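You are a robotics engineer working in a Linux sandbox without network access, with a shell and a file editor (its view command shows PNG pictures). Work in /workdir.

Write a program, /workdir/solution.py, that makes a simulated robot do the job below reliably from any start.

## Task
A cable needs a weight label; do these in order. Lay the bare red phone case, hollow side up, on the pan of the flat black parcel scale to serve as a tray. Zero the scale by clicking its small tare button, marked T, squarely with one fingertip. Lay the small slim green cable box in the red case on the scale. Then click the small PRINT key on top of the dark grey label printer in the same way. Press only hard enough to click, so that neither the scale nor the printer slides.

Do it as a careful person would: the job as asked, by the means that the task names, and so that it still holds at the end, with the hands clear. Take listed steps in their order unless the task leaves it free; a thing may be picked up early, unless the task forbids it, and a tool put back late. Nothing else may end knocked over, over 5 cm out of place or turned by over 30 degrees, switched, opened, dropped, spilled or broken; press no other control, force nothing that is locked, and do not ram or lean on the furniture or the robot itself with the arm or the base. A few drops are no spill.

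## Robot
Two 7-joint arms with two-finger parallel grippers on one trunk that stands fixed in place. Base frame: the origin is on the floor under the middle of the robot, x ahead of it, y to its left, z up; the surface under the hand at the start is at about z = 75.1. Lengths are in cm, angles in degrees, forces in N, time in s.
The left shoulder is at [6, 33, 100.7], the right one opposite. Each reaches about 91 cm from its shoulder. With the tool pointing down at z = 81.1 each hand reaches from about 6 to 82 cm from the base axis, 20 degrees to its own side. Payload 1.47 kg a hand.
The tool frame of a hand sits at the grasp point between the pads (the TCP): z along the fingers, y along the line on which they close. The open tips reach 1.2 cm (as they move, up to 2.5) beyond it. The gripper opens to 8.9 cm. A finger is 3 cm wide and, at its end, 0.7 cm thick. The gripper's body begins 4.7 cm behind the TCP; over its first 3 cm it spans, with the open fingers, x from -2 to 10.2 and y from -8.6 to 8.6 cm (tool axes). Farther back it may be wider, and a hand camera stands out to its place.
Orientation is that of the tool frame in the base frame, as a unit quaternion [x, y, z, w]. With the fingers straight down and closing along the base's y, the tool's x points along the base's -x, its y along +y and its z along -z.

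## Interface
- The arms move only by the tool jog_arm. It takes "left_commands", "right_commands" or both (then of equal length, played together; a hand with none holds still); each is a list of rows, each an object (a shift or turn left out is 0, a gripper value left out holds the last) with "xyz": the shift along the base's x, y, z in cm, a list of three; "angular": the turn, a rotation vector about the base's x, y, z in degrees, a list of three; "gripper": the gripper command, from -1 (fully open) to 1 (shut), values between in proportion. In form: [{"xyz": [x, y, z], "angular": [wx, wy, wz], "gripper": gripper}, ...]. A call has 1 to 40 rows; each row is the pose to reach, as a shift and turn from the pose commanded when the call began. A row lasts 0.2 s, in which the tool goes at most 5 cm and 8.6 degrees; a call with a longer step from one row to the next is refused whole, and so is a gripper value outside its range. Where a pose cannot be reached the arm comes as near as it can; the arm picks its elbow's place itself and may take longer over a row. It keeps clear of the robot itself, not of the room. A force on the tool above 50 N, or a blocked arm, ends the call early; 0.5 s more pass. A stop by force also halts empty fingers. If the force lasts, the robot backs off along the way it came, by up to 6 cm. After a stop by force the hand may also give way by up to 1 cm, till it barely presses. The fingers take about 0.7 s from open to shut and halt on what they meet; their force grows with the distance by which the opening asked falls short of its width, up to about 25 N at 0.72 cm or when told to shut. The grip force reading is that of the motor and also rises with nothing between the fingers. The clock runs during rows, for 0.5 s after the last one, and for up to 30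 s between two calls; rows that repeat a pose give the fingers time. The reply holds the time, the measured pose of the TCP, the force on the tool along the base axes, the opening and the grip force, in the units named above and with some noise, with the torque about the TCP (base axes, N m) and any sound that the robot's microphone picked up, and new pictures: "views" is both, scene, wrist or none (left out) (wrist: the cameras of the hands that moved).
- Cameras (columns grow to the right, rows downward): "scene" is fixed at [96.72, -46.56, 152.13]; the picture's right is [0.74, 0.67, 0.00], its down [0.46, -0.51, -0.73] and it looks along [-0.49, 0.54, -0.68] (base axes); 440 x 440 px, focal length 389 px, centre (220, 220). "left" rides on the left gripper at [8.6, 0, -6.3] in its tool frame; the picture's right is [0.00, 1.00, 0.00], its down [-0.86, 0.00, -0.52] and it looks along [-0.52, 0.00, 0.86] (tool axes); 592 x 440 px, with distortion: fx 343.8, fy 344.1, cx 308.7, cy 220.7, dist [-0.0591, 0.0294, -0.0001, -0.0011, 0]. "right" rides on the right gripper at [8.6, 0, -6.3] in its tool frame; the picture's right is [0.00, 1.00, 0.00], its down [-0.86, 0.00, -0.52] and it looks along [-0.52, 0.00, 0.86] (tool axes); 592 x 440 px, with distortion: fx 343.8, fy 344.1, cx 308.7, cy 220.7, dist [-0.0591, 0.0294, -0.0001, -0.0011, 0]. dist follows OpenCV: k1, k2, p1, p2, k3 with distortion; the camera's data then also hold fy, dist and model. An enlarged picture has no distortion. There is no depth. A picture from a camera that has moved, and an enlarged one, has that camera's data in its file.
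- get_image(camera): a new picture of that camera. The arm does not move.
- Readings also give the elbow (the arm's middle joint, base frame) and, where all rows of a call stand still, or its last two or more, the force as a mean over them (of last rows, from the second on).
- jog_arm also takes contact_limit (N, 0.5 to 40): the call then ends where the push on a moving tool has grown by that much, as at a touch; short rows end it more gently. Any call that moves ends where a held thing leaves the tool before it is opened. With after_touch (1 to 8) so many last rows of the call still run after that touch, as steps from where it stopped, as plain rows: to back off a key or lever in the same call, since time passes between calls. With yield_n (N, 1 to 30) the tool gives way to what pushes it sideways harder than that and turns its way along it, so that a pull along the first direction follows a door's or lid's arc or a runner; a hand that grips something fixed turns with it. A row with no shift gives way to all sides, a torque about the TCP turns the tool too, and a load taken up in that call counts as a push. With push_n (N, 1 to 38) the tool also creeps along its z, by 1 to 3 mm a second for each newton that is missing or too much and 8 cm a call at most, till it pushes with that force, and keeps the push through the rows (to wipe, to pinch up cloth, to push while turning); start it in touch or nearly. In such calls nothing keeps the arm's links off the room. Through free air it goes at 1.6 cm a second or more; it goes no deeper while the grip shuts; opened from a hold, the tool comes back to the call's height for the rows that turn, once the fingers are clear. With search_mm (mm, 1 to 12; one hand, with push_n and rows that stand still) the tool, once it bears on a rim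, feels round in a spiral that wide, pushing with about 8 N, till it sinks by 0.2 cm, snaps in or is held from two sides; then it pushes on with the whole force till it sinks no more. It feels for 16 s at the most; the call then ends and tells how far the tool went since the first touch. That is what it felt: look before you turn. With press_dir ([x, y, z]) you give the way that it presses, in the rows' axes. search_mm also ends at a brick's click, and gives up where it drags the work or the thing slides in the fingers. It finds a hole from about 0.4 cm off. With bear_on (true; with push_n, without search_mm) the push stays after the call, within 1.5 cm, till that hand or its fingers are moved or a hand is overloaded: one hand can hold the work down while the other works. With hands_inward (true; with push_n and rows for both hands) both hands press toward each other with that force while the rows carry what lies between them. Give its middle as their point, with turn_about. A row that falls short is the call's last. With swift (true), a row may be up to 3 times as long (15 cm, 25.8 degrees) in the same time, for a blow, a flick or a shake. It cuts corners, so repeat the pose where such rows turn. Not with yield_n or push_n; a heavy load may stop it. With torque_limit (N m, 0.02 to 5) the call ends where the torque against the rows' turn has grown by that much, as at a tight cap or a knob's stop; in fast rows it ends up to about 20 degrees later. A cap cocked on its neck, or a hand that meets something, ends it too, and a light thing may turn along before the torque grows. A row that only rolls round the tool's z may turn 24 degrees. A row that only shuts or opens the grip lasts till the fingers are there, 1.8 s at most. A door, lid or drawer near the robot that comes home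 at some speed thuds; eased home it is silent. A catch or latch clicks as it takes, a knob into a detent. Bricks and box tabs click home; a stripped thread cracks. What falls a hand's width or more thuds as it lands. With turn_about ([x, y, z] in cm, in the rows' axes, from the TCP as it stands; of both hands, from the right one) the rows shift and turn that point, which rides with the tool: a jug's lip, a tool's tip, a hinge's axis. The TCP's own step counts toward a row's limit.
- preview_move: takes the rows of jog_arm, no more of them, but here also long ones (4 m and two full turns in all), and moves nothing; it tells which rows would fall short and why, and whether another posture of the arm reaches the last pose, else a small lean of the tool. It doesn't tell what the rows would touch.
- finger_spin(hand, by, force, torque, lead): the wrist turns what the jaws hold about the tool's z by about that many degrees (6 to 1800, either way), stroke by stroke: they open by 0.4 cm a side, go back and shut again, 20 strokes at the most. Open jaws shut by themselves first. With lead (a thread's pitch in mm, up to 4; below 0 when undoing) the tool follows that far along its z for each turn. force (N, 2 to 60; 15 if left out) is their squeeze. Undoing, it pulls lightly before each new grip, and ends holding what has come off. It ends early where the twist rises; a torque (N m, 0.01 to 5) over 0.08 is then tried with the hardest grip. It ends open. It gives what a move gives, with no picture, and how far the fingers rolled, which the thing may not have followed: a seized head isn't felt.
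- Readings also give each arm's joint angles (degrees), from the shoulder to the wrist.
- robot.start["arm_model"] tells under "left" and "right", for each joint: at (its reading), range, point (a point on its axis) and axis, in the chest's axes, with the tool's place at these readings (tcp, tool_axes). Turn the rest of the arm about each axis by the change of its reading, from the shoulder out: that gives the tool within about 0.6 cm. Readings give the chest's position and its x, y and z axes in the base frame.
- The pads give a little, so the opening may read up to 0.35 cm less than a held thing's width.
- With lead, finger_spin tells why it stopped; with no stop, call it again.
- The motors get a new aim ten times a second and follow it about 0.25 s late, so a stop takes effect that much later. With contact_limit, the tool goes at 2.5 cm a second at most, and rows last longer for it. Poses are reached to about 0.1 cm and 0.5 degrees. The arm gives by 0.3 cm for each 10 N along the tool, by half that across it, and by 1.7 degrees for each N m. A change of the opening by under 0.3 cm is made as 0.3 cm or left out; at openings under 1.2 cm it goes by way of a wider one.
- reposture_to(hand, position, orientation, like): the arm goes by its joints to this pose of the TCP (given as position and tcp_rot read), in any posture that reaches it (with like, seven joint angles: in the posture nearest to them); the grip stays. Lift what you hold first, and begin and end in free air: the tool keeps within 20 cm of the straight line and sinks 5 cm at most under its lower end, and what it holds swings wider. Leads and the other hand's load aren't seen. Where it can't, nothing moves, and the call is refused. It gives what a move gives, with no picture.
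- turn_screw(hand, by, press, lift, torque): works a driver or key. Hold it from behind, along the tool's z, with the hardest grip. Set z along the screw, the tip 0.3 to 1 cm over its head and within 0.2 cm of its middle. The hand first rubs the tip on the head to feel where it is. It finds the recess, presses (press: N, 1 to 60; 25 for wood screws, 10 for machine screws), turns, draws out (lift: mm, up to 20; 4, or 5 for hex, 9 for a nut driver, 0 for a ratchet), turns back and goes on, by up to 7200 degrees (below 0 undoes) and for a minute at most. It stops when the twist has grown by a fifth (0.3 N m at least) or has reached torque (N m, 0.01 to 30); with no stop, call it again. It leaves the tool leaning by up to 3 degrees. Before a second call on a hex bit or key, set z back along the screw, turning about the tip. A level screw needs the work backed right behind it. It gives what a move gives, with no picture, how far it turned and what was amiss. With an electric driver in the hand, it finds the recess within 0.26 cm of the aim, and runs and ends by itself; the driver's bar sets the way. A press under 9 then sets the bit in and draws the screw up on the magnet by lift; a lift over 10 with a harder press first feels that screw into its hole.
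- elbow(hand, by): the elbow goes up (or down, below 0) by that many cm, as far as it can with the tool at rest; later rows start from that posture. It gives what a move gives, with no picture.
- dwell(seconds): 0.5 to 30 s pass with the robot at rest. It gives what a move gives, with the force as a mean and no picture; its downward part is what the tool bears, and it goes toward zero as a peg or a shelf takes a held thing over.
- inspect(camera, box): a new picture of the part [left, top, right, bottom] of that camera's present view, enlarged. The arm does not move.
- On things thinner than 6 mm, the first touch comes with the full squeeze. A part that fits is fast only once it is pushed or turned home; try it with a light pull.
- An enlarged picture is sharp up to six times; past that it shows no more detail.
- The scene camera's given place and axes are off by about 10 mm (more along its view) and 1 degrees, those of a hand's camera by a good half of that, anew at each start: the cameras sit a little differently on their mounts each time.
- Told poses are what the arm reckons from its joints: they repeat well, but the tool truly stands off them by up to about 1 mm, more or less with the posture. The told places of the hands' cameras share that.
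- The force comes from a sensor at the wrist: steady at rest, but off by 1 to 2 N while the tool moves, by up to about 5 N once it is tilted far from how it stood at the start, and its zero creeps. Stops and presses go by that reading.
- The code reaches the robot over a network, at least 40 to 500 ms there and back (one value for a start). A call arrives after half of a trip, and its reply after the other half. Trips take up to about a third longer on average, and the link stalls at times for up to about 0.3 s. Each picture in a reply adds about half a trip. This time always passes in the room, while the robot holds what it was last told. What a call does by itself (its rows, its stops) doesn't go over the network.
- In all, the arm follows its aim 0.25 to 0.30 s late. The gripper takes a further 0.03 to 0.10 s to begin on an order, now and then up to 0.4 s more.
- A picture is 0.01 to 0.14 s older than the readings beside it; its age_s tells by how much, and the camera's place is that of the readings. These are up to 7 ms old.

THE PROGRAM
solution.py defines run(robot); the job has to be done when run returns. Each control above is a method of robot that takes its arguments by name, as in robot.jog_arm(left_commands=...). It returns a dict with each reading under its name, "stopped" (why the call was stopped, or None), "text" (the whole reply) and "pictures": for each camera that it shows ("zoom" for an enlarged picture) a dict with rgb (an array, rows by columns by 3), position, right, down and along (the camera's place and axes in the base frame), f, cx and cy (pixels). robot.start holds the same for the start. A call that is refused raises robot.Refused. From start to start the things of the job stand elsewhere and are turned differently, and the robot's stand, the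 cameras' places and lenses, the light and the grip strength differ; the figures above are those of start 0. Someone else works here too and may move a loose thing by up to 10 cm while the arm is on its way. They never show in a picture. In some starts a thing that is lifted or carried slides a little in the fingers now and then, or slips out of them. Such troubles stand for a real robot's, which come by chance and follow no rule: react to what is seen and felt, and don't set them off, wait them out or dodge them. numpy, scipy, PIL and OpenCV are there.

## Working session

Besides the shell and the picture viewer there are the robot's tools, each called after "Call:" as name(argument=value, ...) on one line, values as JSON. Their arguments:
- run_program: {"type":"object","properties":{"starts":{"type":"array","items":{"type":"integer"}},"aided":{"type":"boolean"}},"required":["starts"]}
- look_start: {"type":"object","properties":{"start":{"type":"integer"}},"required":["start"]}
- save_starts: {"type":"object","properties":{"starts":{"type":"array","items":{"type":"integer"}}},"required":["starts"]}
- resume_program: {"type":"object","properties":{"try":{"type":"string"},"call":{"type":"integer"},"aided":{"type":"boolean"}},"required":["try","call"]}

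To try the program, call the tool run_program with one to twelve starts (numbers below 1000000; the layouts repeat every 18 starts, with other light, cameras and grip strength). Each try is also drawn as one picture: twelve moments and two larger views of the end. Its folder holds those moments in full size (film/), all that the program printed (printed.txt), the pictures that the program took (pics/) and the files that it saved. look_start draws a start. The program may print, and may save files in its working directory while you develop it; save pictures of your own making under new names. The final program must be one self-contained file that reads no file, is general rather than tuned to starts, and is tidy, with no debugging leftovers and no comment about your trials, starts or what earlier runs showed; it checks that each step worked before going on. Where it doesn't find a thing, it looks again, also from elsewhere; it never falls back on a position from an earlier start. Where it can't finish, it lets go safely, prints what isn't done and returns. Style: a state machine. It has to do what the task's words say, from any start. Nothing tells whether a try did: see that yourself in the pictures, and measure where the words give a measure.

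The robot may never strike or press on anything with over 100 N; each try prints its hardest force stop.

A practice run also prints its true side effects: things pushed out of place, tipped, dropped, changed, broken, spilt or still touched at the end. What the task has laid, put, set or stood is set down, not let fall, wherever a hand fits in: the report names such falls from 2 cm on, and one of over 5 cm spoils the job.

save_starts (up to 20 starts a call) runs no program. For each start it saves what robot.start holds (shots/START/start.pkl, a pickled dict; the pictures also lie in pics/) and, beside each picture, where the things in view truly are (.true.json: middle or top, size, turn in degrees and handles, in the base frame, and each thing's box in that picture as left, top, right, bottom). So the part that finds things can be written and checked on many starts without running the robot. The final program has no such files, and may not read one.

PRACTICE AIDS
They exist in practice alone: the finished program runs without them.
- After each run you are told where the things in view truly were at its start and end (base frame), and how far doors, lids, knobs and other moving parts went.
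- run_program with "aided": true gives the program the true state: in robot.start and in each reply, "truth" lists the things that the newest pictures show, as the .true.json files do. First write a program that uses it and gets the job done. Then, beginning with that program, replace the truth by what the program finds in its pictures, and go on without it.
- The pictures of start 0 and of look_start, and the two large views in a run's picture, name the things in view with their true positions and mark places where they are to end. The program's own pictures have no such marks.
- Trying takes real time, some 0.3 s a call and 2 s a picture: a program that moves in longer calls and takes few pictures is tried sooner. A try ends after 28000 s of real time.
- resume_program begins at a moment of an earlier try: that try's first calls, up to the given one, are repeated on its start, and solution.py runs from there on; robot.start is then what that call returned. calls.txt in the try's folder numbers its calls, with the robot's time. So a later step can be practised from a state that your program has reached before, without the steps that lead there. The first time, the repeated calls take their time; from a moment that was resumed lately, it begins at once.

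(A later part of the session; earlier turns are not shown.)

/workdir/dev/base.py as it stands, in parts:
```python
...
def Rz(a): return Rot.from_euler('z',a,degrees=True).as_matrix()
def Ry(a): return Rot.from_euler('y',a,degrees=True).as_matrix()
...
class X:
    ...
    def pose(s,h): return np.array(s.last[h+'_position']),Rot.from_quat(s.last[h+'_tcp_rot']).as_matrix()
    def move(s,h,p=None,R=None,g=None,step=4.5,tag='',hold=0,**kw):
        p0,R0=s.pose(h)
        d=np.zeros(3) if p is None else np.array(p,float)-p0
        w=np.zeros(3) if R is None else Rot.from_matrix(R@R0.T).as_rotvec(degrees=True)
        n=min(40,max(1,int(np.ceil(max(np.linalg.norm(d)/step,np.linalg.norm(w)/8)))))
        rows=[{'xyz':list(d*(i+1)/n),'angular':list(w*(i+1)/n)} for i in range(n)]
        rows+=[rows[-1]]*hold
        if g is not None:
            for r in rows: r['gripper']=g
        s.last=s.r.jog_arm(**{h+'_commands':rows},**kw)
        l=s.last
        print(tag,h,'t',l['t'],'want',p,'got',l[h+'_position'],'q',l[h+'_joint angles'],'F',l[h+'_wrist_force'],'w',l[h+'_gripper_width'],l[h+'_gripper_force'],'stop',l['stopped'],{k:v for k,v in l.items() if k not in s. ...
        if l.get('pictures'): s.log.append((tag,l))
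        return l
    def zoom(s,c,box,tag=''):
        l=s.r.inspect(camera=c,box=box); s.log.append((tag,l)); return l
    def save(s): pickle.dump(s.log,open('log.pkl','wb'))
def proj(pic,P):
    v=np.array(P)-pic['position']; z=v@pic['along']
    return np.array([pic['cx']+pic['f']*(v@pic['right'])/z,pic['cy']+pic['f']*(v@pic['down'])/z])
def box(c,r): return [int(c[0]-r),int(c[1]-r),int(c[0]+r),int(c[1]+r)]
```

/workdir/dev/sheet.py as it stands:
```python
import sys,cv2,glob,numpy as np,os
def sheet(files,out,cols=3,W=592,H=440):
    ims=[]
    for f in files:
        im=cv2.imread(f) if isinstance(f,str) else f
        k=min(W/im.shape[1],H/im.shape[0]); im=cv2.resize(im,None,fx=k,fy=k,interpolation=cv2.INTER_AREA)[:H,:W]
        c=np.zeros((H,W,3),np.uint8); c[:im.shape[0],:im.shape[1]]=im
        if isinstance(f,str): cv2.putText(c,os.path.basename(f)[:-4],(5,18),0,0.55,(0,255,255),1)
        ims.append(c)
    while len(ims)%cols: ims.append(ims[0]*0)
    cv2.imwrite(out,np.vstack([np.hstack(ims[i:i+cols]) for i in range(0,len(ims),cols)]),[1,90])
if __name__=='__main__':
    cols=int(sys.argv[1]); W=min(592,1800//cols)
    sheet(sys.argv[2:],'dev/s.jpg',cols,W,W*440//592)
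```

View /workdir/dev/s.jpg

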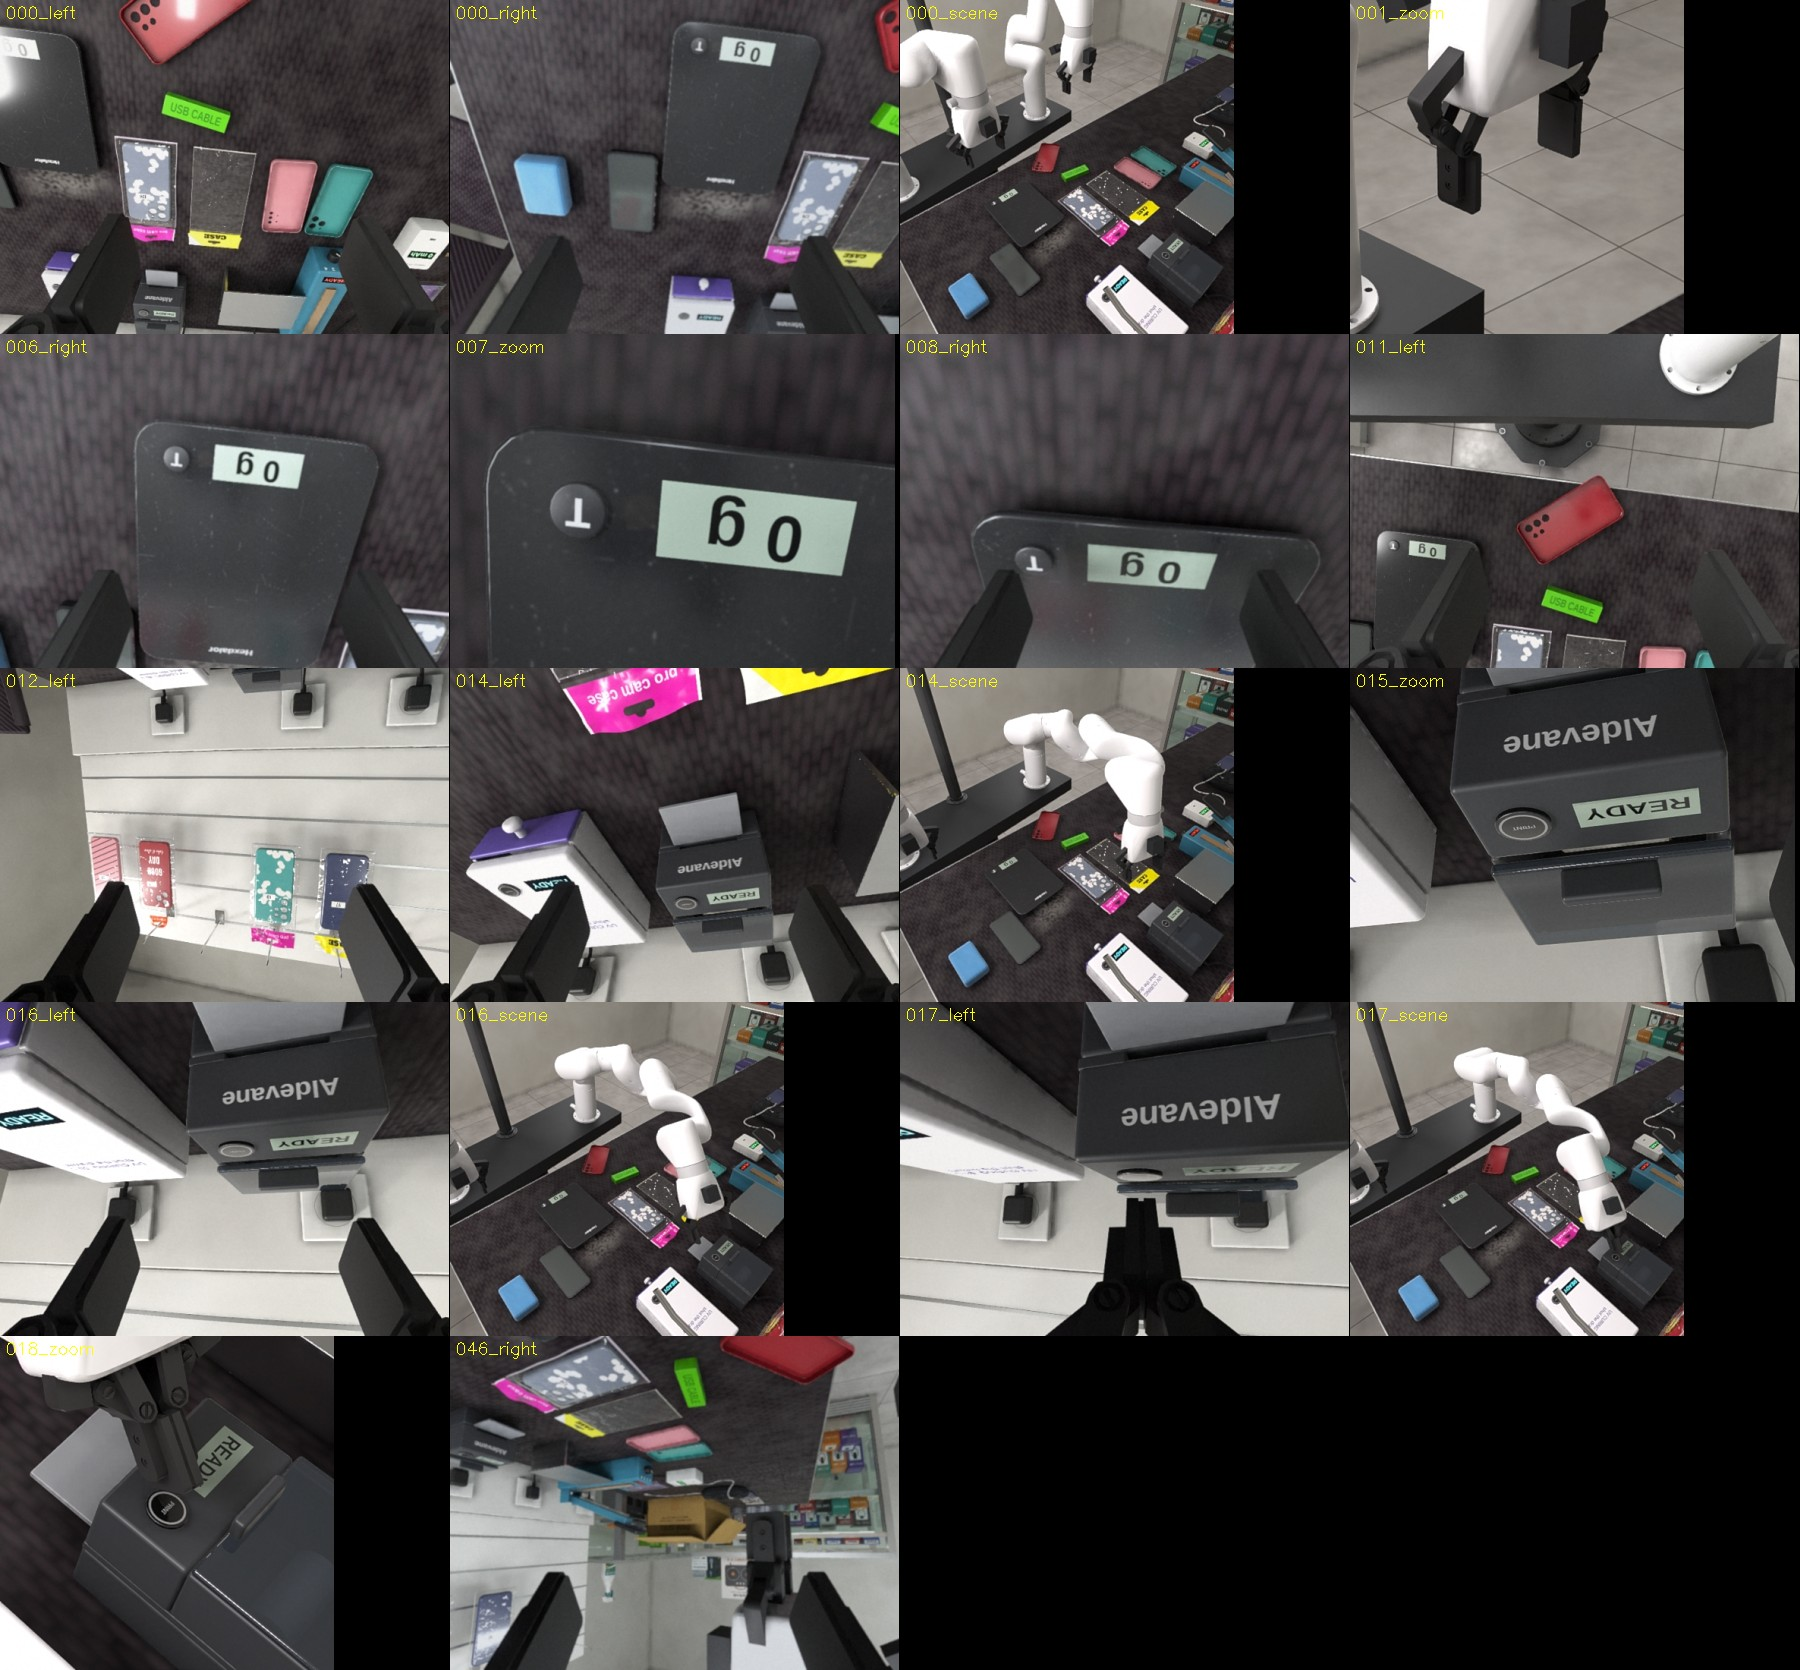

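```bash
cd /workdir; cat >> dev/base.py <<'E'
SH={'left':np.array([6,33,100.7]),'right':np.array([6,-33,100.7])}
def azim(h,p): return np.degrees(np.arctan2(p[1]-SH[h][1],p[0]-6))
def att(h,p,lean=0,roll=0):
    "roll: camera side relative to outward, ccw from above"
    return Rz(azim(h,p))@Ry(-lean)@Rz(roll)@np.diag([1.,-1,-1])
def planar(h,p,lean,roll):
    t=np.radians(lean); r=np.hypot(*(np.array(p)-SH[h])[:2])-24.7*np.sin(t)-7.6*np.cos(t); z=p[2]-100.7+24.7*np.cos(t)-7.6*np.sin(t)
    d=np.hypot(r,z); a,b=29.77,35.12
    el=np.degrees(np.arccos(np.clip((d*d-a*a-b*b)/(2*a*b),-1,1)))
    j2=np.degrees(np.arctan2(r,z)-np.arccos(np.clip((a*a+d*d-b*b)/(2*a*d),-1,1)))-10.16
    j4=el+22.9
    s=-1 if h=='left' else 1
    return [s*azim(h,p),j2,0,j4,0,180-lean-j2-j4,-s*roll]
def rep(x,h,p,lean,roll,tag='',look=True):
    q=planar(h,p,lean,roll)
    try: l=x.r.reposture_to(hand=h,position=[float(v) for v in p],orientation=list(Rot.from_matrix(att(h,p,lean,roll)).as_quat()),like=[float(v) for v in q])
    except x.r.Refused as e:
        print('REFUSED',h,p,lean,roll,e); return
    x.last=l; print('rep',h,l['t'],p,l[h+'_position'],np.round(q),l[h+'_joint angles'],l['stopped'])
    if look: return x.move(h,views='wrist',tag=tag)
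def wrap(a,p=360): return (a+p/2)%p-p/2
def G(w): return 1-2*w/8.88
E
sed -i "s/if k not in s.r.start})/if k not in s.r.start and 'allow' not in k and 'stopped' not in k and ('mean' not in k or h in k)})/; s/'stop',l\['stopped'\]/'stop',(l['stopped'] or '')[:70]/; s/'want',p,/'want',None if p is None else np.round(p,2),/" dev/base.py
cat dev/base.py > solution.py; cat >> solution.py <<'E'
def run(robot):
    x=X(robot)
    try:
        T={t['name']:t for t in robot.start['truth']}
        zt=T['parcel scale']['foot_top_z'][0]
        for h,s in [('right',-1),('left',1)]:
            o='left' if h=='right' else 'right'
            rep(x,o,[31,-s*58,110],0,0,look=False)
            rep(x,h,[45,s*0,102],0,-s*60,'cal')
            rep(x,h,[40,s*8,108],31,0,'cal')
            rep(x,h,[60,s*8,106],31,0,'cal')
            rep(x,h,[50,s*25,102],0,s*100,'cal')
            rep(x,h,[40,s*38,108],31,0,'cal')
        h='left'
        pan=T['parcel scale pan']
        def pp(c,yaw,w,op,ext,zdest,carry):
            c=np.array(c); roll=wrap(yaw+90-azim(h,c)+20,180)-20
            rep(x,h,[c[0],c[1],zt+17],0,roll,'lookA')
            x.move(h,[c[0],c[1],zt+6],views='wrist',tag='lookB',hold=1)
            x.move(h,[c[0],c[1],zt+ext],g=G(op),contact_limit=3,step=.5,views='wrist',tag='down')
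            for d in [0.3,0,-0.3]: x.move(h,g=G(w+d),hold=2,tag='grip%s'%d)
            x.move(h,[c[0],c[1],zt+ext+carry],step=1.5,views='wrist',tag='held',hold=1)
            p=np.array(pan['top']); r2=roll+wrap(pan['yaw']-azim(h,p)-roll,180)
            x.move(h,[p[0],p[1],zt+ext+carry],att(h,p,0,r2),step=3,views='wrist',tag='over',hold=1)
            x.move(h,[p[0],p[1],zdest+ext-0.4],step=.1,contact_limit=2,tag='set')
            x.move(h,g=G(op),hold=2,tag='open')
            x.move(h,[p[0],p[1],zt+17],views='wrist',tag='placed',hold=1)
            x.move(h,g=-1,hold=2,views='wrist',tag='placed')
        pp(T['red phone case']['top'],T['red phone case']['yaw'],8.0,8.88,1.8,zt+1.8,3.2)
        b=np.array(T['parcel scale tare button']['handles'][0])
        R=x.pose(h)[1]; u=R[:,1]*np.sign(R[0,1])
        x.move(h,b-4.8*u+[0,0,5],views='wrist',tag='overT',hold=1)
        x.move(h,b-4.8*u+[0,0,1.6],hold=2)
        for i in range(22):
            x.last=l=robot.jog_arm(left_commands=[{'xyz':[0,0,-0.05]}]*3)
            print('T',l['left_position'],l['left_mean force'],{k:v for k,v in l.items() if k not in robot.start and 'allow' not in k and 'mean' not in k})
            if l['left_mean force'][2]>9: break
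        x.move(h,b-4.8*u+[0,0,10],views='wrist',tag='tared',hold=1)
        pp(T['cable box']['centre'],T['cable box']['yaw'],3.0,4.6,2.9,zt+2.0,4.0)
        k=np.array(T['print key']['handles'][0])
        az=azim(h,k)
        rep(x,h,k+Rz(az)@[-20,0,20],45,0,'pr0')
        l=x.move(h,k+Rz(az)@[-7,0,13],att(h,k,45,0),views='wrist',tag='pr1',hold=1)
        x.zoom('left',box(proj(l['pictures']['left'],k+[0,2,0]),90),'key')
        x.move(h,k+Rz(az)@[-12,0,8],att(h,k,30,-90),views='wrist',tag='pr2',hold=1)
        x.move(h,k+Rz(az)@[-12,0,8],att(h,k,30,0),views='wrist',tag='pr3',hold=1)
        x.move(h,k+Rz(az)@[-12,0,8],att(h,k,30,90),views='wrist',tag='pr4',hold=1)
        R=att(h,k,35,90); tip=2.45*R[:,2]+0.7*R[:,1]*-np.sign(R[2,1])
        x.move(h,k-tip+[0,0,3],R,g=1,hold=3,views='both',tag='pr5')
        x.move(h,k-tip+[0,0,.4],R,hold=2)
        for i in range(22):
            x.last=l=robot.jog_arm(left_commands=[{'xyz':[0,0,-0.05]}]*3)
            print('P',l['left_position'],l['left_mean force'],{k:v for k,v in l.items() if k not in robot.start and 'allow' not in k and 'mean' not in k})
            if l['left_mean force'][2]>9: break
        x.zoom('scene',box(proj(robot.start['pictures']['scene'],k),45),'key')
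        x.move(h,k-tip+[0,0,3],R)
        l=x.move(h,k+Rz(az)@[-7,0,13],att(h,k,45,0),g=-1,views='wrist',tag='printed',hold=1)
        print(robot.dwell(seconds=5)['text'][-200:])
        x.move(h,views='both',tag='printed2')
    finally: x.save()
E
```

```text
(no output)
```

Call:
run_program(starts=[1], aided=true)

```text
start 1: the program ran to its end; ended at 199 s after 109 calls; force stops 0; side effects: none; picture: runs/003_start1/film.png
truly, at the start (base frame, cm): bare phone case middle [29.4, 15.2, 74.7], turned 154.0 degrees; parcel scale pan top [43.8, -9.1, 75.9], turned -92.0 degrees; parcel scale tare button middle [33.2, -14.2, 76.0], slid to -0.0 (shut 0.0, open 0.2); cable box middle [33.4, 33.8, 75.0], turned 81.0 degrees; red phone case top [29.4, 15.2, 74.3], turned 154.0 degrees; print key middle [83.3, 5.8, 82.4], slid to -0.0 (shut 0.0, open 0.2); parcel scale middle [42.0, -9.0, 75.0], turned -92.0 degrees; empty yellow-topped sleeve middle [58.0, 20.0, 74.3]; screen glass middle [55.6, -22.5, 75.1], turned -92.0 degrees; customer phone middle [55.6, -22.5, 74.6], turned -92.0 degrees; bare phone case middle [56.0, 32.5, 74.7], turned -88.0 degrees; packed phone case middle [57.8, 7.0, 74.7], turned -92.0 degrees; bare phone case middle [56.3, 42.0, 74.7], turned -94.0 degrees; sponge middle [54.1, -35.4, 75.7]
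truly, at the end (base frame, cm): bare phone case middle [43.7, -9.1, 76.5], turned 178.0 degrees; parcel scale pan top [43.8, -9.1, 75.9], turned -92.0 degrees; parcel scale tare button middle [33.2, -14.2, 76.0], slid to -0.0 (shut 0.0, open 0.2); cable box middle [43.8, -9.2, 77.0], turned -2.0 degrees; red phone case top [43.7, -9.1, 76.1], turned 178.0 degrees; print key middle [83.3, 5.8, 82.4], slid to -0.0 (shut 0.0, open 0.2); label printer lid middle [90.2, 8.3, 82.7], turned to -0.0 degrees (shut 0.0, open 105.0); label printer middle [85.3, 8.5, 78.2], turned -92.0 degrees; curing lamp start key middle [79.4, -12.5, 80.4], slid to -0.0 (shut 0.0, open 0.2); curing lamp middle [86.0, -9.5, 77.2], turned -92.0 degrees; curing lamp drawer middle [82.5, -9.4, 75.5], slid to 0.0 (shut 0.0, open 17.5); label printer plug middle [103.6, 12.8, 83.1], turned -92.0 degrees; packed phone case middle [57.8, 7.0, 74.7], turned -92.0 degrees; label printer cord middle [99.5, 11.6, 75.8]; empty yellow-topped sleeve middle [58.0, 20.0, 74.3]; sealer arm middle [83.3, 43.6, 89.3], turned to -20.0 degrees (shut -20.0, open 0.0)
truly, parts that move: parcel scale tare button slides from 0 (shut) to 2 (open) mm: -0 at the start, -0 to 2 on the way, -0 at the end; print key slides from 0 (shut) to 2 (open) mm: -0 at the start, -0 to 1.5 on the way, -0 at the end; curing lamp start key slides from 0 (shut) to 2 (open) mm: -0 at the start, -0 to -0 on the way, -0 at the end; curing lamp drawer slides from 0 (shut) to 175 (open) mm: 0 at the start, 0 to 0 on the way, 0 at the end; label printer lid turns from 0 (shut) to 105 (open) degrees: -0 at the start, -0 to -0 on the way, -0 at the end; sealer time dial turns from -45 (shut) to 45 (open) degrees: -45 at the start, -45 to -45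 on the way, -45 at the end; sealer arm turns from -20 (shut) to 0 (open) degrees: -20 at the start, -20 to -20 on the way, -20 at the end
op  {}
pr2 left t 145.2 want [71.98  9.78 90.5 ] got [71.95, 9.73, 90.61] q [-1.3, 32.7, 23.3, 97.3, -25.7, 23.5, -73.1] F [0.2, 0.2, 0.6] w 8.86 0.1 stop  {}
pr3 left t 148.7 want [71.98  9.78 90.5 ] got [72.0, 9.78, 90.51] q [15.0, 30.6, 4.9, 97.7, -5.0, 22.0, 3.2] F [0.2, 0.3, 0.3] w 8.86 0.1 stop  {}
pr4 left t 152.2 want [71.98  9.78 90.5 ] got [72.02, 9.77, 90.5] q [31.9, 31.5, -14.1, 97.2, 15.8, 22.9, 79.5] F [0.1, 0.0, 0.6] w 8.86 0.0 stop  {}
pr5 left t 154.3 want [82.52  6.08 87.91] got [82.48, 6.1, 87.84] q [26.9, 55.3, -11.9, 63.9, 17.0, 26.8, 80.8] F [0.0, 0.2, 0.4] w 0.0 21.4 stop  {'left_mean force': [0.53, -0.08, 0.29]}
 left t 156.1 want [82.52  6.08 85.31] got [82.56, 6.1, 85.31] q [26.3, 57.8, -11.1, 63.4, 17.5, 25.1, 80.3] F [0.2, 0.1, 0.5] w 0.0 21.5 stop  {'left_mean force': [0.16, -0.07, -0.19]}
P [82.54, 6.11, 85.29] [0.06, 0.22, 0.27] {}
P [82.55, 6.11, 85.29] [0.06, 0.2, 0.24] {}
P [82.55, 6.1, 85.2] [0.04, 0.25, 0.08] {}
P [82.56, 6.1, 85.2] [0.04, 0.26, 0.11] {}
P [82.58, 6.11, 85.08] [0.05, 0.1, 0.14] {}
P [82.58, 6.1, 85.08] [0.05, 0.11, 0.17] {}
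P [82.56, 6.09, 84.98] [-0.03, 0.29, 0.12] {}
P [82.56, 6.09, 84.98] [-0.03, 0.32, 0.18] {}
P [82.56, 6.12, 84.88] [0.07, 0.22, 0.27] {}
P [82.56, 6.12, 84.88] [0.06, 0.23, 0.28] {}
P [82.56, 6.1, 84.78] [0.03, 0.23, 0.27] {}
P [82.56, 6.1, 84.79] [0.06, 0.27, 0.27] {}
P [82.57, 6.1, 84.76] [0.1, 0.24, 1.31] {}
P [82.55, 6.12, 84.73] [0.31, 0.2, 1.99] {}
P [82.55, 6.12, 84.7] [0.24, 0.18, 2.26] {'heard': 'click'}
P [82.57, 6.11, 84.67] [0.3, 0.16, 2.5] {}
P [82.57, 6.1, 84.61] [0.02, 0.26, 3.09] {}
P [82.57, 6.1, 84.61] [0.01, 0.27, 3.12] {}
P [82.56, 6.1, 84.6] [-0.42, 0.46, 3.69] {}
P [82.56, 6.1, 84.6] [-0.39, 0.46, 3.67] {}
P [82.56, 6.1, 84.59] [-1.16, 0.72, 4.6] {}
P [82.56, 6.1, 84.59] [-1.15, 0.71, 4.56] {}
 left t 188.7 want [82.52  6.08 87.91] got [82.54, 6.06, 87.55] q [27.0, 55.8, -12.1, 63.4, 16.9, 27.1, 81.0] F [-0.4, -0.2, 0.4] w 0.0 21.3 stop  {}
printed left t 192.1 want [76.7   8.12 95.5 ] got [76.65, 8.15, 95.46] q [13.7, 33.0, 5.7, 94.8, -11.2, 7.7, 8.3] F [0.1, 0.4, -0.1] w 8.89 0.1 stop  {}
0
right_joint angles: [-43.6, -23.7, -1.1, 118.2, -0.4, 85.6, 0.3]
right_elbow: [0.9, -28.31, 129.6]
chest position: [0.0, -0.01, 100.7]
chest axes: [[1.0, 0.0, 0.0], [0.0, 1.0, 0.0], [0.0, 0.0, 1.0]]
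printed2 left t 199.0 want None got [76.67, 8.15, 95.48] q [13.7, 33.0, 5.7, 94.7, -11.2, 7.7, 8.4] F [0.0, 0.5, -0.2] w 8.89 0.0 stop  {'left_mean force': [-0.11, 0.41, -0.17]}
```

```bash
cd /workdir; cut -c1-260 runs/003_start1/printed.txt | grep -v '^cal' | sed "s/'left_mean force'/m/; s/want.*got//" | head -68; python3 dev/sheet.py 5 $(ls runs/003_start1/pics/*.png | tail -n +4); python3 -c "
import pickle
L=pickle.load(open('runs/003_start1/log.pkl','rb'))
for t in L[-1][1]['truth']:
    if 'print' in t['name'] or 'lamp' in t['name'] or 'seal' in t['name']: print(t)
"
```

```text
rep left 3.6 [31, 58, 110] [31.03, 58.03, 110.01] [-45. -24.   0. 118.   0.  86.   0.] [-43.4, -23.6, -1.3, 118.1, -0.3, 85.6, 0.5] None
rep right 6.2 [45, 0, 102] [44.98, 0.02, 101.92] [ 40.   6.   0. 101.   0.  73. -60.] [42.2, 6.4, -2.1, 100.6, 0.2, 73.0, -59.8] None
rep right 9.6 [40, -8, 108] [40.01, -8.0, 108.02] [ 36. -34.   0. 141.   0.  42.   0.] [35.4, -34.1, 0.8, 141.3, 0.9, 41.7, -0.8] None
rep right 13.3 [60, -8, 106] [59.9, -8.01, 106.02] [ 25.   1.   0. 113.   0.  35.   0.] [28.1, 0.9, -3.2, 112.8, -0.1, 35.3, -0.2] None
rep right 18.2 [50, -25, 102] [49.94, -25.03, 102.04] [ 10.  -6.   0. 115.   0.  71. 100.] [17.8, -6.0, -7.2, 114.7, -0.6, 71.4, 100.8] None
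rep right 22.3 [40, -38, 108] [40.0, -38.01, 108.01] [ -8. -52.   0. 151.   0.  50.   0.] [-8.3, -52.2, -0.1, 151.0, -0.1, 50.0, 0.2] None
rep right 25.4 [31, -58, 110] [30.97, -58.04, 109.94] [-45. -24.   0. 118.   0.  86.   0.] [-43.7, -23.7, -1.1, 118.3, -0.3, 85.5, 0.2] None
rep left 28.1 [45, 0, 102] [44.91, -0.04, 101.97] [ 40.   6.   0. 101.   0.  73. -60.] [40.7, 6.3, -0.4, 100.7, 0.1, 73.0, -60.0] None
rep left 31.4 [40, 8, 108] [39.93, 8.03, 107.98] [ 36. -34.   0. 141.   0.  42.   0.] [35.4, -34.3, 0.9, 141.5, 0.7, 41.5, -0.4] None
rep left 34.4 [60, 8, 106] [60.01, 8.01, 105.97] [ 25.   1.   0. 113.   0.  35.   0.] [28.1, 1.1, -3.3, 112.6, 0.6, 35.4, -0.6] None
rep left 38.5 [50, 25, 102] [50.0, 25.01, 102.0] [ 10.  -6.   0. 115.   0.  71. 100.] [17.9, -5.9, -7.3, 114.6, -0.7, 71.4, 100.5] None
rep left 42.6 [40, 38, 108] [40.0, 37.99, 107.97] [ -8. -52.   0. 151.   0.  50.   0.] [-8.2, -52.2, -0.1, 151.1, -0.2, 50.0, 0.0] None
rep left 46.3 [np.float64(29.4), np.float64(15.2), 91.1] [29.38, 15.26, 91.1] [ 37. -32.   0. 156.   0.  56. -79.] [37.6, -31.8, -0.3, 155.5, -0.3, 56.4, -78.8] None
lookA left t 47.4  [29.45, 15.18, 91.09] q [37.6, -31.5, -0.3, 155.4, -0.2, 56.3, -78.6] F [0.3, -0.1, 0.0] w 8.89 0.0 stop  {m: [0.1, -0.07, 0.06]}
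lookB left t 49.1  [29.35, 15.27, 80.1] q [37.6, -14.6, -0.4, 164.0, -0.2, 30.7, -78.7] F [0.4, 0.1, 0.1] w 8.89 0.1 stop  {}
down left t 51.9  [29.44, 15.15, 75.94] q [37.6, -4.1, -0.3, 164.5, -0.1, 19.7, -78.7] F [0.2, -0.2, 0.1] w 8.89 0.1 stop  {}
grip0.3 left t 53.6  [29.42, 15.16, 75.95] q [37.6, -4.2, -0.3, 164.6, -0.1, 19.7, -78.7] F [0.1, 0.1, 0.1] w 8.28 0.0 stop  {m: [0.07, 0.03, 0.15]}
grip0 left t 55.1  [29.42, 15.17, 75.95] q [37.6, -4.2, -0.3, 164.6, -0.1, 19.7, -78.7] F [-0.2, 0.1, 0.1] w 7.99 0.2 stop  {m: [0.05, 0.05, 0.14]}
grip-0.3 left t 56.7  [29.42, 15.16, 75.98] q [37.6, -4.2, -0.3, 164.6, -0.1, 19.8, -78.7] F [0.0, -0.1, -0.1] w 7.99 16.9 stop  {m: [-0.07, 0.04, 0.89]}
held left t 58.3  [29.41, 15.19, 79.04] q [37.5, -12.0, -0.2, 164.2, -0.1, 27.9, -78.6] F [-0.1, 0.3, -0.2] w 7.99 17.6 stop  {}
over left t 61.5  [43.78, -9.15, 79.1] q [45.1, 31.0, 3.3, 105.2, -2.6, 43.5, -42.0] F [0.3, 0.3, -0.2] w 7.99 16.7 stop  {}
set left t 65.7  [43.74, -9.07, 77.8] q [45.1, 32.4, 3.4, 105.5, -2.8, 42.0, -41.9] F [0.0, 0.2, 0.5] w 7.99 16.7 stop stopped in row 16 (left hand): the force on the tool changed by as muc {}
open left t 67.3  [43.73, -9.06, 77.8] q [45.1, 32.4, 3.4, 105.6, -2.8, 41.9, -41.9] F [-0.1, 0.1, 0.3] w 8.89 0.0 stop  {m: [-0.01, 0.08, 0.25]}
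placed left t 69.0  [43.83, -9.09, 91.11] q [43.8, 21.0, 4.9, 99.1, -2.1, 59.7, -42.4] F [0.2, 0.3, 0.1] w 8.89 0.0 stop  {}
placed left t 70.5  [43.84, -9.1, 91.08] q [43.8, 21.0, 4.9, 99.1, -2.1, 59.8, -42.4] F [0.0, 0.2, 0.4] w 8.89 0.1 stop  {m: [0.15, 0.18, 0.29]}
overT left t 72.7  [28.36, -14.05, 81.13] q [55.1, 22.0, 10.0, 116.1, -5.8, 42.2, -23.2] F [-0.1, 0.1, 0.3] w 8.89 0.1 stop  {}
 left t 74.2  [28.38, -14.0, 77.82] q [55.3, 25.9, 9.5, 116.8, -7.0, 37.7, -22.5] F [0.1, 0.1, 0.2] w 8.89 0.1 stop  {m: [0.13, -0.51, -0.05]}
T [28.4, -14.02, 77.75] [0.04, 0.04, 0.39] {}
T [28.4, -14.02, 77.76] [0.04, 0.05, 0.4] {}
T [28.44, -14.02, 77.65] [0.12, 0.01, 0.38] {}
T [28.44, -14.02, 77.66] [0.08, -0.04, 0.41] {}
T [28.4, -14.02, 77.56] [0.0, -0.2, 0.34] {}
T [28.41, -14.02, 77.57] [-0.07, -0.23, 0.32] {}
T [28.42, -14.04, 77.45] [-0.1, -0.18, 0.37] {}
T [28.42, -14.04, 77.46] [-0.03, -0.12, 0.41] {}
T [28.41, -14.03, 77.35] [-0.11, -0.05, 0.58] {}
T [28.41, -14.03, 77.35] [-0.07, -0.09, 0.5] {}
T [28.41, -14.04, 77.3] [-0.2, 0.01, 1.34] {}
T [28.43, -14.03, 77.29] [0.14, -0.27, 1.51] {}
T [28.43, -14.03, 77.24] [-0.05, 0.06, 1.87] {'heard': 'click'}
T [28.42, -14.02, 77.21] [-0.19, 0.1, 2.17] {}
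T [28.42, -14.02, 77.18] [-0.31, 0.15, 2.43] {}
T [28.42, -14.02, 77.16] [-0.32, 0.21, 2.64] {}
T [28.49, -14.03, 77.1] [-0.2, 0.57, 3.24] {}
T [28.49, -14.03, 77.1] [-0.2, 0.43, 3.01] {}
T [28.57, -14.04, 77.04] [0.25, 0.73, 3.86] {}
T [28.55, -14.04, 77.04] [0.67, 1.23, 4.62] {}
T [28.55, -14.04, 77.04] [0.63, 1.2, 4.58] {}
T [28.64, -14.05, 76.99] [1.15, 1.26, 5.41] {}
tared left t 107.0  [28.23, -14.05, 85.97] q [56.0, 16.9, 9.4, 114.4, -3.8, 48.8, -24.5] F [0.3, -0.1, 0.0] w 8.89 0.0 stop  {}
rep left 109.4 [np.float64(33.4), np.float64(33.8), 91.1] [33.34, 33.86, 91.04] [ -2. -37.   0. 159.   0.  58. -11.] [-1.3, -36.8, -0.5, 158.8, -0.3, 58.1, -10.5] None
lookA left t 110.5  [33.38, 33.83, 91.05] q [-1.3, -36.7, -0.4, 158.7, -0.3, 58.1, -10.4] F [0.1, -0.4, 0.2] w 8.89 0.0 stop  {m: [0.04, -0.36, 0.22]}
lookB left t 112.2  [33.42, 33.73, 80.14] q [-1.1, -18.8, -0.5, 167.6, -0.4, 31.4, -10.3] F [0.0, 0.1, 0.1] w 8.89 0.0 stop  {}
down left t 114.6  [33.39, 33.85, 77.01] q [-1.2, -10.8, -0.7, 168.5, -0.4, 22.5, -10.4] F [0.0, 0.1, 0.3] w 4.57 0.0 stop  {}
grip0.3 left t 116.3  [33.4, 33.85, 77.03] q [-1.2, -10.8, -0.7, 168.5, -0.4, 22.5, -10.4] F [0.0, 0.1, 0.3] w 3.28 0.0 stop  {m: [-0.06, -0.01, 0.28]}
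grip0 left t 117.7  [33.4, 33.86, 77.03] q [-1.2, -10.8, -0.7, 168.5, -0.4, 22.4, -10.4] F [-0.1, -0.1, 0.0] w 2.99 0.3 stop  {m: [-0.05, 0.05, 0.28]}
grip-0.3 left t 119.3  [33.4, 33.85, 77.04] q [-1.2, -10.8, -0.6, 168.5, -0.4, 22.5, -10.4] F [-0.1, 0.2, 0.4] w 2.95 8.6 stop  {m: [-0.11, 0.05, 0.56]}
held left t 121.0  [33.41, 33.84, 80.99] q [-1.2, -20.9, -0.6, 167.3, -0.5, 33.7, -10.4] F [0.1, -0.1, 0.0] w 2.95 9.5 stop  {}
over left t 125.1  [43.77, -9.11, 81.0] q [29.3, 30.8, 21.2, 104.7, -14.6, 46.8, -34.1] F [-0.3, 0.2, -0.2] w 2.95 8.9 stop  {}
set left t 130.8  [43.83, -9.13, 79.03] q [29.8, 32.9, 20.5, 104.8, -15.6, 44.7, -33.4] F [-0.1, -0.1, 0.8] w 2.95 8.8 stop stopped in row 24 (left hand): the force on the tool changed by as muc {}
open left t 132.4  [43.83, -9.13, 79.04] q [29.8, 32.9, 20.5, 104.8, -15.6, 44.7, -33.5] F [0.0, -0.3, 0.2] w 4.61 0.0 stop  {m: [-0.03, -0.24, 0.24]}
placed left t 134.0  [43.77, -9.12, 91.11] q [27.5, 22.5, 23.9, 99.0, -10.3, 60.4, -37.0] F [0.1, -0.2, 0.3] w 4.61 0.0 stop  {}
placed left t 136.0  [43.78, -9.12, 91.07] q [27.6, 22.6, 23.9, 98.9, -10.3, 60.4, -37.0] F [0.0, -0.3, 0.1] w 8.86 0.1 stop  {m: [0.19, -0.15, 0.19]}
rep left 138.3 [ 64.4338937   12.43852641 102.5       ] [64.5, 12.55, 102.59] [ 19.   4.   0. 124.   0.   7.   0.] [18.9, 4.2, 0.5, 123.7, 0.8, 7.1, -0.6] None
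pr0 left t 139.3  [64.45, 12.43, 102.49] q [19.0, 4.2, 0.4, 123.8, 0.3, 7.1, -0.3] F [-0.2, 0.5, 0.3] w 8.86 0.1 stop  {m: [-0.13, 0.45, 0.24]}
pr1 left t 141.2  [76.67, 8.18, 95.43] q [19.0, 32.8, 0.4, 95.1, -0.2, 7.2, 0.1] F [-0.4, 0.1, 0.1] w 8.86 0.0 stop  {}
pr2 left t 145.2  [71.95, 9.73, 90.61] q [-1.3, 32.7, 23.3, 97.3, -25.7, 23.5, -73.1] F [0.2, 0.2, 0.6] w 8.86 0.1 stop  {}
pr3 left t 148.7  [72.0, 9.78, 90.51] q [15.0, 30.6, 4.9, 97.7, -5.0, 22.0, 3.2] F [0.2, 0.3, 0.3] w 8.86 0.1 stop  {}
{'name': 'print key', 'centre': [83.3, 5.8, 82.4], 'handles': [[83.3, 5.8, 82.6]], 'moves': 'slides', 'axis': [0.0, 0.0, -1.0], 'now': -0.0, 'shut_open': [0.0, 0.2]}
{'name': 'label printer lid', 'centre': [90.2, 8.3, 82.7], 'handles': [[86.7, 8.4, 83.7]], 'moves': 'turns', 'axis': [0.04, 1.0, 0.0], 'pivot': [94.7, 8.2, 82.6], 'now': -0.0, 'shut_open': [0.0, 105.0]}
{'name': 'label printer', 'centre': [85.3, 8.5, 78.2], 'size': [10.0, 18.8, 8.2], 'yaw': -92.0, 'tilt': 0, 'foot_top_z': [74.1, 82.3]}
{'name': 'curing lamp start key', 'centre': [79.4, -12.5, 80.4], 'handles': [[79.4, -12.5, 80.5]], 'moves': 'slides', 'axis': [0.0, 0.0, -1.0], 'now': -0.0, 'shut_open': [0.0, 0.2]}
{'name': 'curing lamp', 'centre': [86.0, -9.5, 77.2], 'size': [12.0, 20.0, 6.2], 'yaw': -92.0, 'tilt': 0, 'foot_top_z': [74.1, 80.3]}
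{'name': 'curing lamp drawer', 'centre': [82.5, -9.4, 75.5], 'handles': [[73.8, -9.1, 76.9]], 'moves': 'slides', 'axis': [-1.0, 0.04, 0.0], 'now': 0.0, 'shut_open': [0.0, 17.5]}
{'name': 'label printer plug', 'centre': [103.6, 12.8, 83.1], 'size': [3.6, 4.0, 4.3], 'yaw': -92.0, 'tilt': 90, 'foot_top_z': [81.1, 85.1]}
{'name': 'label printer cord', 'centre': [99.5, 11.6, 75.8], 'corners': [[102.6, 12.8, 78.7], [102.4, 13.0, 76.5], [94.8, 8.2, 75.6], [94.8, 8.2, 75.6]], 'top_z': 80.1}
{'name': 'sealer arm', 'centre': [83.3, 43.6, 89.3], 'handles': [[73.8, 43.9, 95.0]], 'moves': 'turns', 'axis': [-0.04, -1.0, 0.0], 'pivot': [97.9, 43.1, 83.7], 'now': -20.0, 'shut_open': [-20.0, 0.0]}
{'name': 'curing lamp cord', 'centre': [99.5, -14.8, 75.8], 'corners': [[101.7, -16.9, 78.8], [96.1, -9.9, 75.6], [96.1, -9.9, 75.6], [100.8, -17.4, 75.5]], 'top_z': 80.1}
```

View /workdir/dev/s.jpg

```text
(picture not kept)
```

```bash
cd /workdir; cat > dev/v0.py <<'E'
import pickle,cv2,numpy as np,itertools,time
from scipy.spatial.transform import Rotation
from scipy.optimize import least_squares
np.set_printoptions(precision=3,suppress=True,linewidth=150)
def turn(axis,a): return Rotation.from_euler(axis,a,degrees=True).as_matrix()
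class View:
    def __init__(s,pic,mount):
        s.rgb=pic['rgb']; s.mount=mount
        s.K=np.array([[pic['f'],0,pic['cx']-OFF],[0,pic.get('fy',pic['f']),pic['cy']-OFF],[0,0,1.]])
        s.dist=np.array(pic.get('dist',np.zeros(5)),float)
        s.p0=np.array(pic['position'],float); s.R0=Rotation.from_matrix(np.array([pic['right'],pic['down'],pic['along']]).T).as_matrix()
    def pose(s,m=None):
        m=s.mount if m is None else m
        return s.p0+s.R0@m[3:6], s.R0@Rotation.from_rotvec(m[:3],degrees=True).as_matrix()
    def project(s,P):
        p,R=s.pose(); c=(np.asarray(P)-p)@R
        z=np.maximum(c[...,2],1e-3); x,y=c[...,0]/z,c[...,1]/z
        k1,k2,p1,p2,k3=s.dist; r2=np.minimum(x*x+y*y,4); g=1+r2*(k1+r2*(k2+r2*k3))
        return np.stack([s.K[0,0]*(x*g+2*p1*x*y+p2*(r2+2*x*x))+s.K[0,2],s.K[1,1]*(y*g+p1*(r2+2*y*y)+2*p2*x*y)+s.K[1,2]],-1)
    def rays(s,px):
        n=cv2.undistortPoints(np.asarray(px,float).reshape(-1,1,2),s.K,s.dist)[:,0]
        r=np.c_[n,np.ones(len(n))]; return r/np.linalg.norm(r,axis=1)[:,None]
    def ortho(s,c,yaw,size,k):
        w,h=int(size[0]*k),int(size[1]*k)
        u,v=np.meshgrid((np.arange(w)-(w-1)/2)/k,((h-1)/2-np.arange(h))/k)
        P=np.stack([u,v,0*u],-1)@turn('z',yaw).T+c
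        px=s.project(P).astype(np.float32)
        return cv2.remap(s.rgb,px,None,cv2.INTER_LINEAR),px
OFF=0.5
def calib(views,c,extra=False):
    sift=cv2.SIFT_create(2500,contrastThreshold=0.015,enable_precise_upscale=True)
    F=[]
    for v in views:
        im,px=v.ortho(np.array(c),0,(80,80),9)
        m=((px[...,0]>6)&(px[...,0]<585)&(px[...,1]>6)&(px[...,1]<433)).astype(np.uint8)
        g=cv2.cvtColor(im,cv2.COLOR_RGB2GRAY)
        kp,d=sift.detectAndCompute(g,m)
        xy=np.array([k.pt for k in kp],np.float32)
        p=cv2.remap(px,xy[None],None,cv2.INTER_LINEAR)[0]
        F.append((xy,d,v.rays(p)))
    M=[]
    for i,j in itertools.combinations(range(len(views)),2):
        mm=cv2.BFMatcher().knnMatch(F[i][1],F[j][1],k=2)
        g=np.array([(a.queryIdx,a.trainIdx) for a,b in mm if a.distance<0.75*b.distance]).reshape(-1,2).astype(int)
        g=g[np.linalg.norm(F[i][0][g[:,0]]-F[j][0][g[:,1]],axis=1)<9*6]
        M.append((i,j,F[i][2][g[:,0]],F[j][2][g[:,1]]))
    print([len(m[2]) for m in M])
    def res(m):
        P=[v.pose(m) for v in views]; out=[]
        for i,j,a,b in M:
            if extra: a=a*[1+m[6]/100,1+m[6]/100,1]; b=b*[1+m[6]/100,1+m[6]/100,1]
            n=np.cross(a@P[i][1].T,b@P[j][1].T); n/=np.linalg.norm(n,axis=1)[:,None]
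            out.append(n@(P[i][0]-P[j][0]))
        return np.concatenate(out)
    m=np.zeros(7 if extra else 6)
    for sc in [0.5,0.15,0.05]:
        r=least_squares(res,m,loss='cauchy',f_scale=sc); m=r.x
    print(m,'med',np.median(abs(r.fun)),'inl',(abs(r.fun)<0.1).sum(),len(r.fun),'sd',np.sqrt(np.diag(np.linalg.inv(r.jac.T@r.jac)))*0.04)
    return m
if __name__=='__main__':
    L=pickle.load(open('runs/003_start1/log.pkl','rb'))
    mt={}
    for h in ['right','left']:
        mount=np.zeros(6)
        V=[View(l['pictures'][h],mount) for t,l in L if t in('cal','start') and h in l['pictures']]
        t=time.time(); calib(V,[50,0,75],True); m=calib(V,[50,0,75]); print(time.time()-t)
        calib(V[:3]+V[4:5],[50,0,75]);calib(V[1:5],[50,0,75])
        mt[h]=m
    ims=[]
    for t,l in L:
        if t in('placed','overT','tared','cal') and 'left' in l['pictures']:
            im=View(l['pictures']['left'],mt['left']).ortho(np.array([33.2,-14.2,75.9])+turn('z',-92)@[-5,0,0],-92,(18,6),40)[0]
            ims.append(im)
        if t in('pr0','pr1','key','pr3','pr4') and ('left' in l['pictures'] or l['pictures']['zoom']['position'][2]<130):
            im=View(l['pictures'].get('left',l['pictures'].get('zoom')),mt['left']).ortho(np.array([83.3,5.8,82.3])+turn('z',-92)@[-5,0,0],-92,(18,6),40)[0]
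            ims.append(im)
    for im in ims:
        im[::40,::4]=(255,0,0); im[::4,::40]=(255,0,0)
    ims=ims[1:4]+ims[6:]
    ims=ims[:len(ims)//2*2]
    cv2.imwrite('dev/s.jpg',np.vstack([np.hstack(ims[i:i+2]) for i in range(0,len(ims),2)])[...,::-1])
E
python3 dev/v0.py
```

```text
[245, 325, 192, 229, 197, 333, 203, 180, 192, 237, 261, 223, 168, 129, 370]
[ 0.334  0.233  0.572 -0.002 -0.151 -0.069  0.095] med 0.031412670910799564 inl 3095 3484 sd [0.012 0.007 0.004 0.006 0.01  0.029 0.075]
[245, 325, 192, 229, 197, 333, 203, 180, 192, 237, 261, 223, 168, 129, 370]
[ 0.327  0.232  0.572 -0.001 -0.158 -0.105] med 0.03129834511963661 inl 3091 3484 sd [0.01  0.007 0.004 0.006 0.009 0.006]
2.5457923412323
[245, 325, 229, 333, 180, 261]
[ 0.37   0.289  0.435 -0.037 -0.098 -0.106] med 0.029440699131922845 inl 1393 1573 sd [0.016 0.017 0.036 0.013 0.015 0.033]
[333, 203, 180, 237, 261, 168]
[ 0.382  0.242  0.653  0.    -0.119 -0.059] med 0.028103298679093183 inl 1224 1382 sd [0.026 0.019 0.01  0.014 0.021 0.01 ]
[223, 367, 272, 264, 174, 313, 199, 153, 83, 340, 272, 142, 239, 99, 316]
[-0.608 -0.03  -0.69   0.075  0.264 -0.548 -0.265] med 0.028094326340832136 inl 3061 3456 sd [0.009 0.006 0.004 0.006 0.009 0.02  0.052]
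[223, 367, 272, 264, 174, 313, 199, 153, 83, 340, 272, 142, 239, 99, 316]
[-0.587 -0.024 -0.689  0.071  0.288 -0.448] med 0.02820149942634493 inl 3056 3456 sd [0.008 0.006 0.004 0.006 0.007 0.005]
2.2896323204040527
[223, 367, 264, 313, 153, 272]
[-0.587 -0.051 -0.64   0.074  0.285 -0.334] med 0.02613709749664045 inl 1404 1592 sd [0.011 0.018 0.027 0.013 0.009 0.014]
[313, 199, 153, 340, 272, 239]
[-0.569 -0.033 -0.709  0.07   0.298 -0.476] med 0.02387365306560328 inl 1358 1516 sd [0.015 0.014 0.008 0.012 0.013 0.01 ]
```

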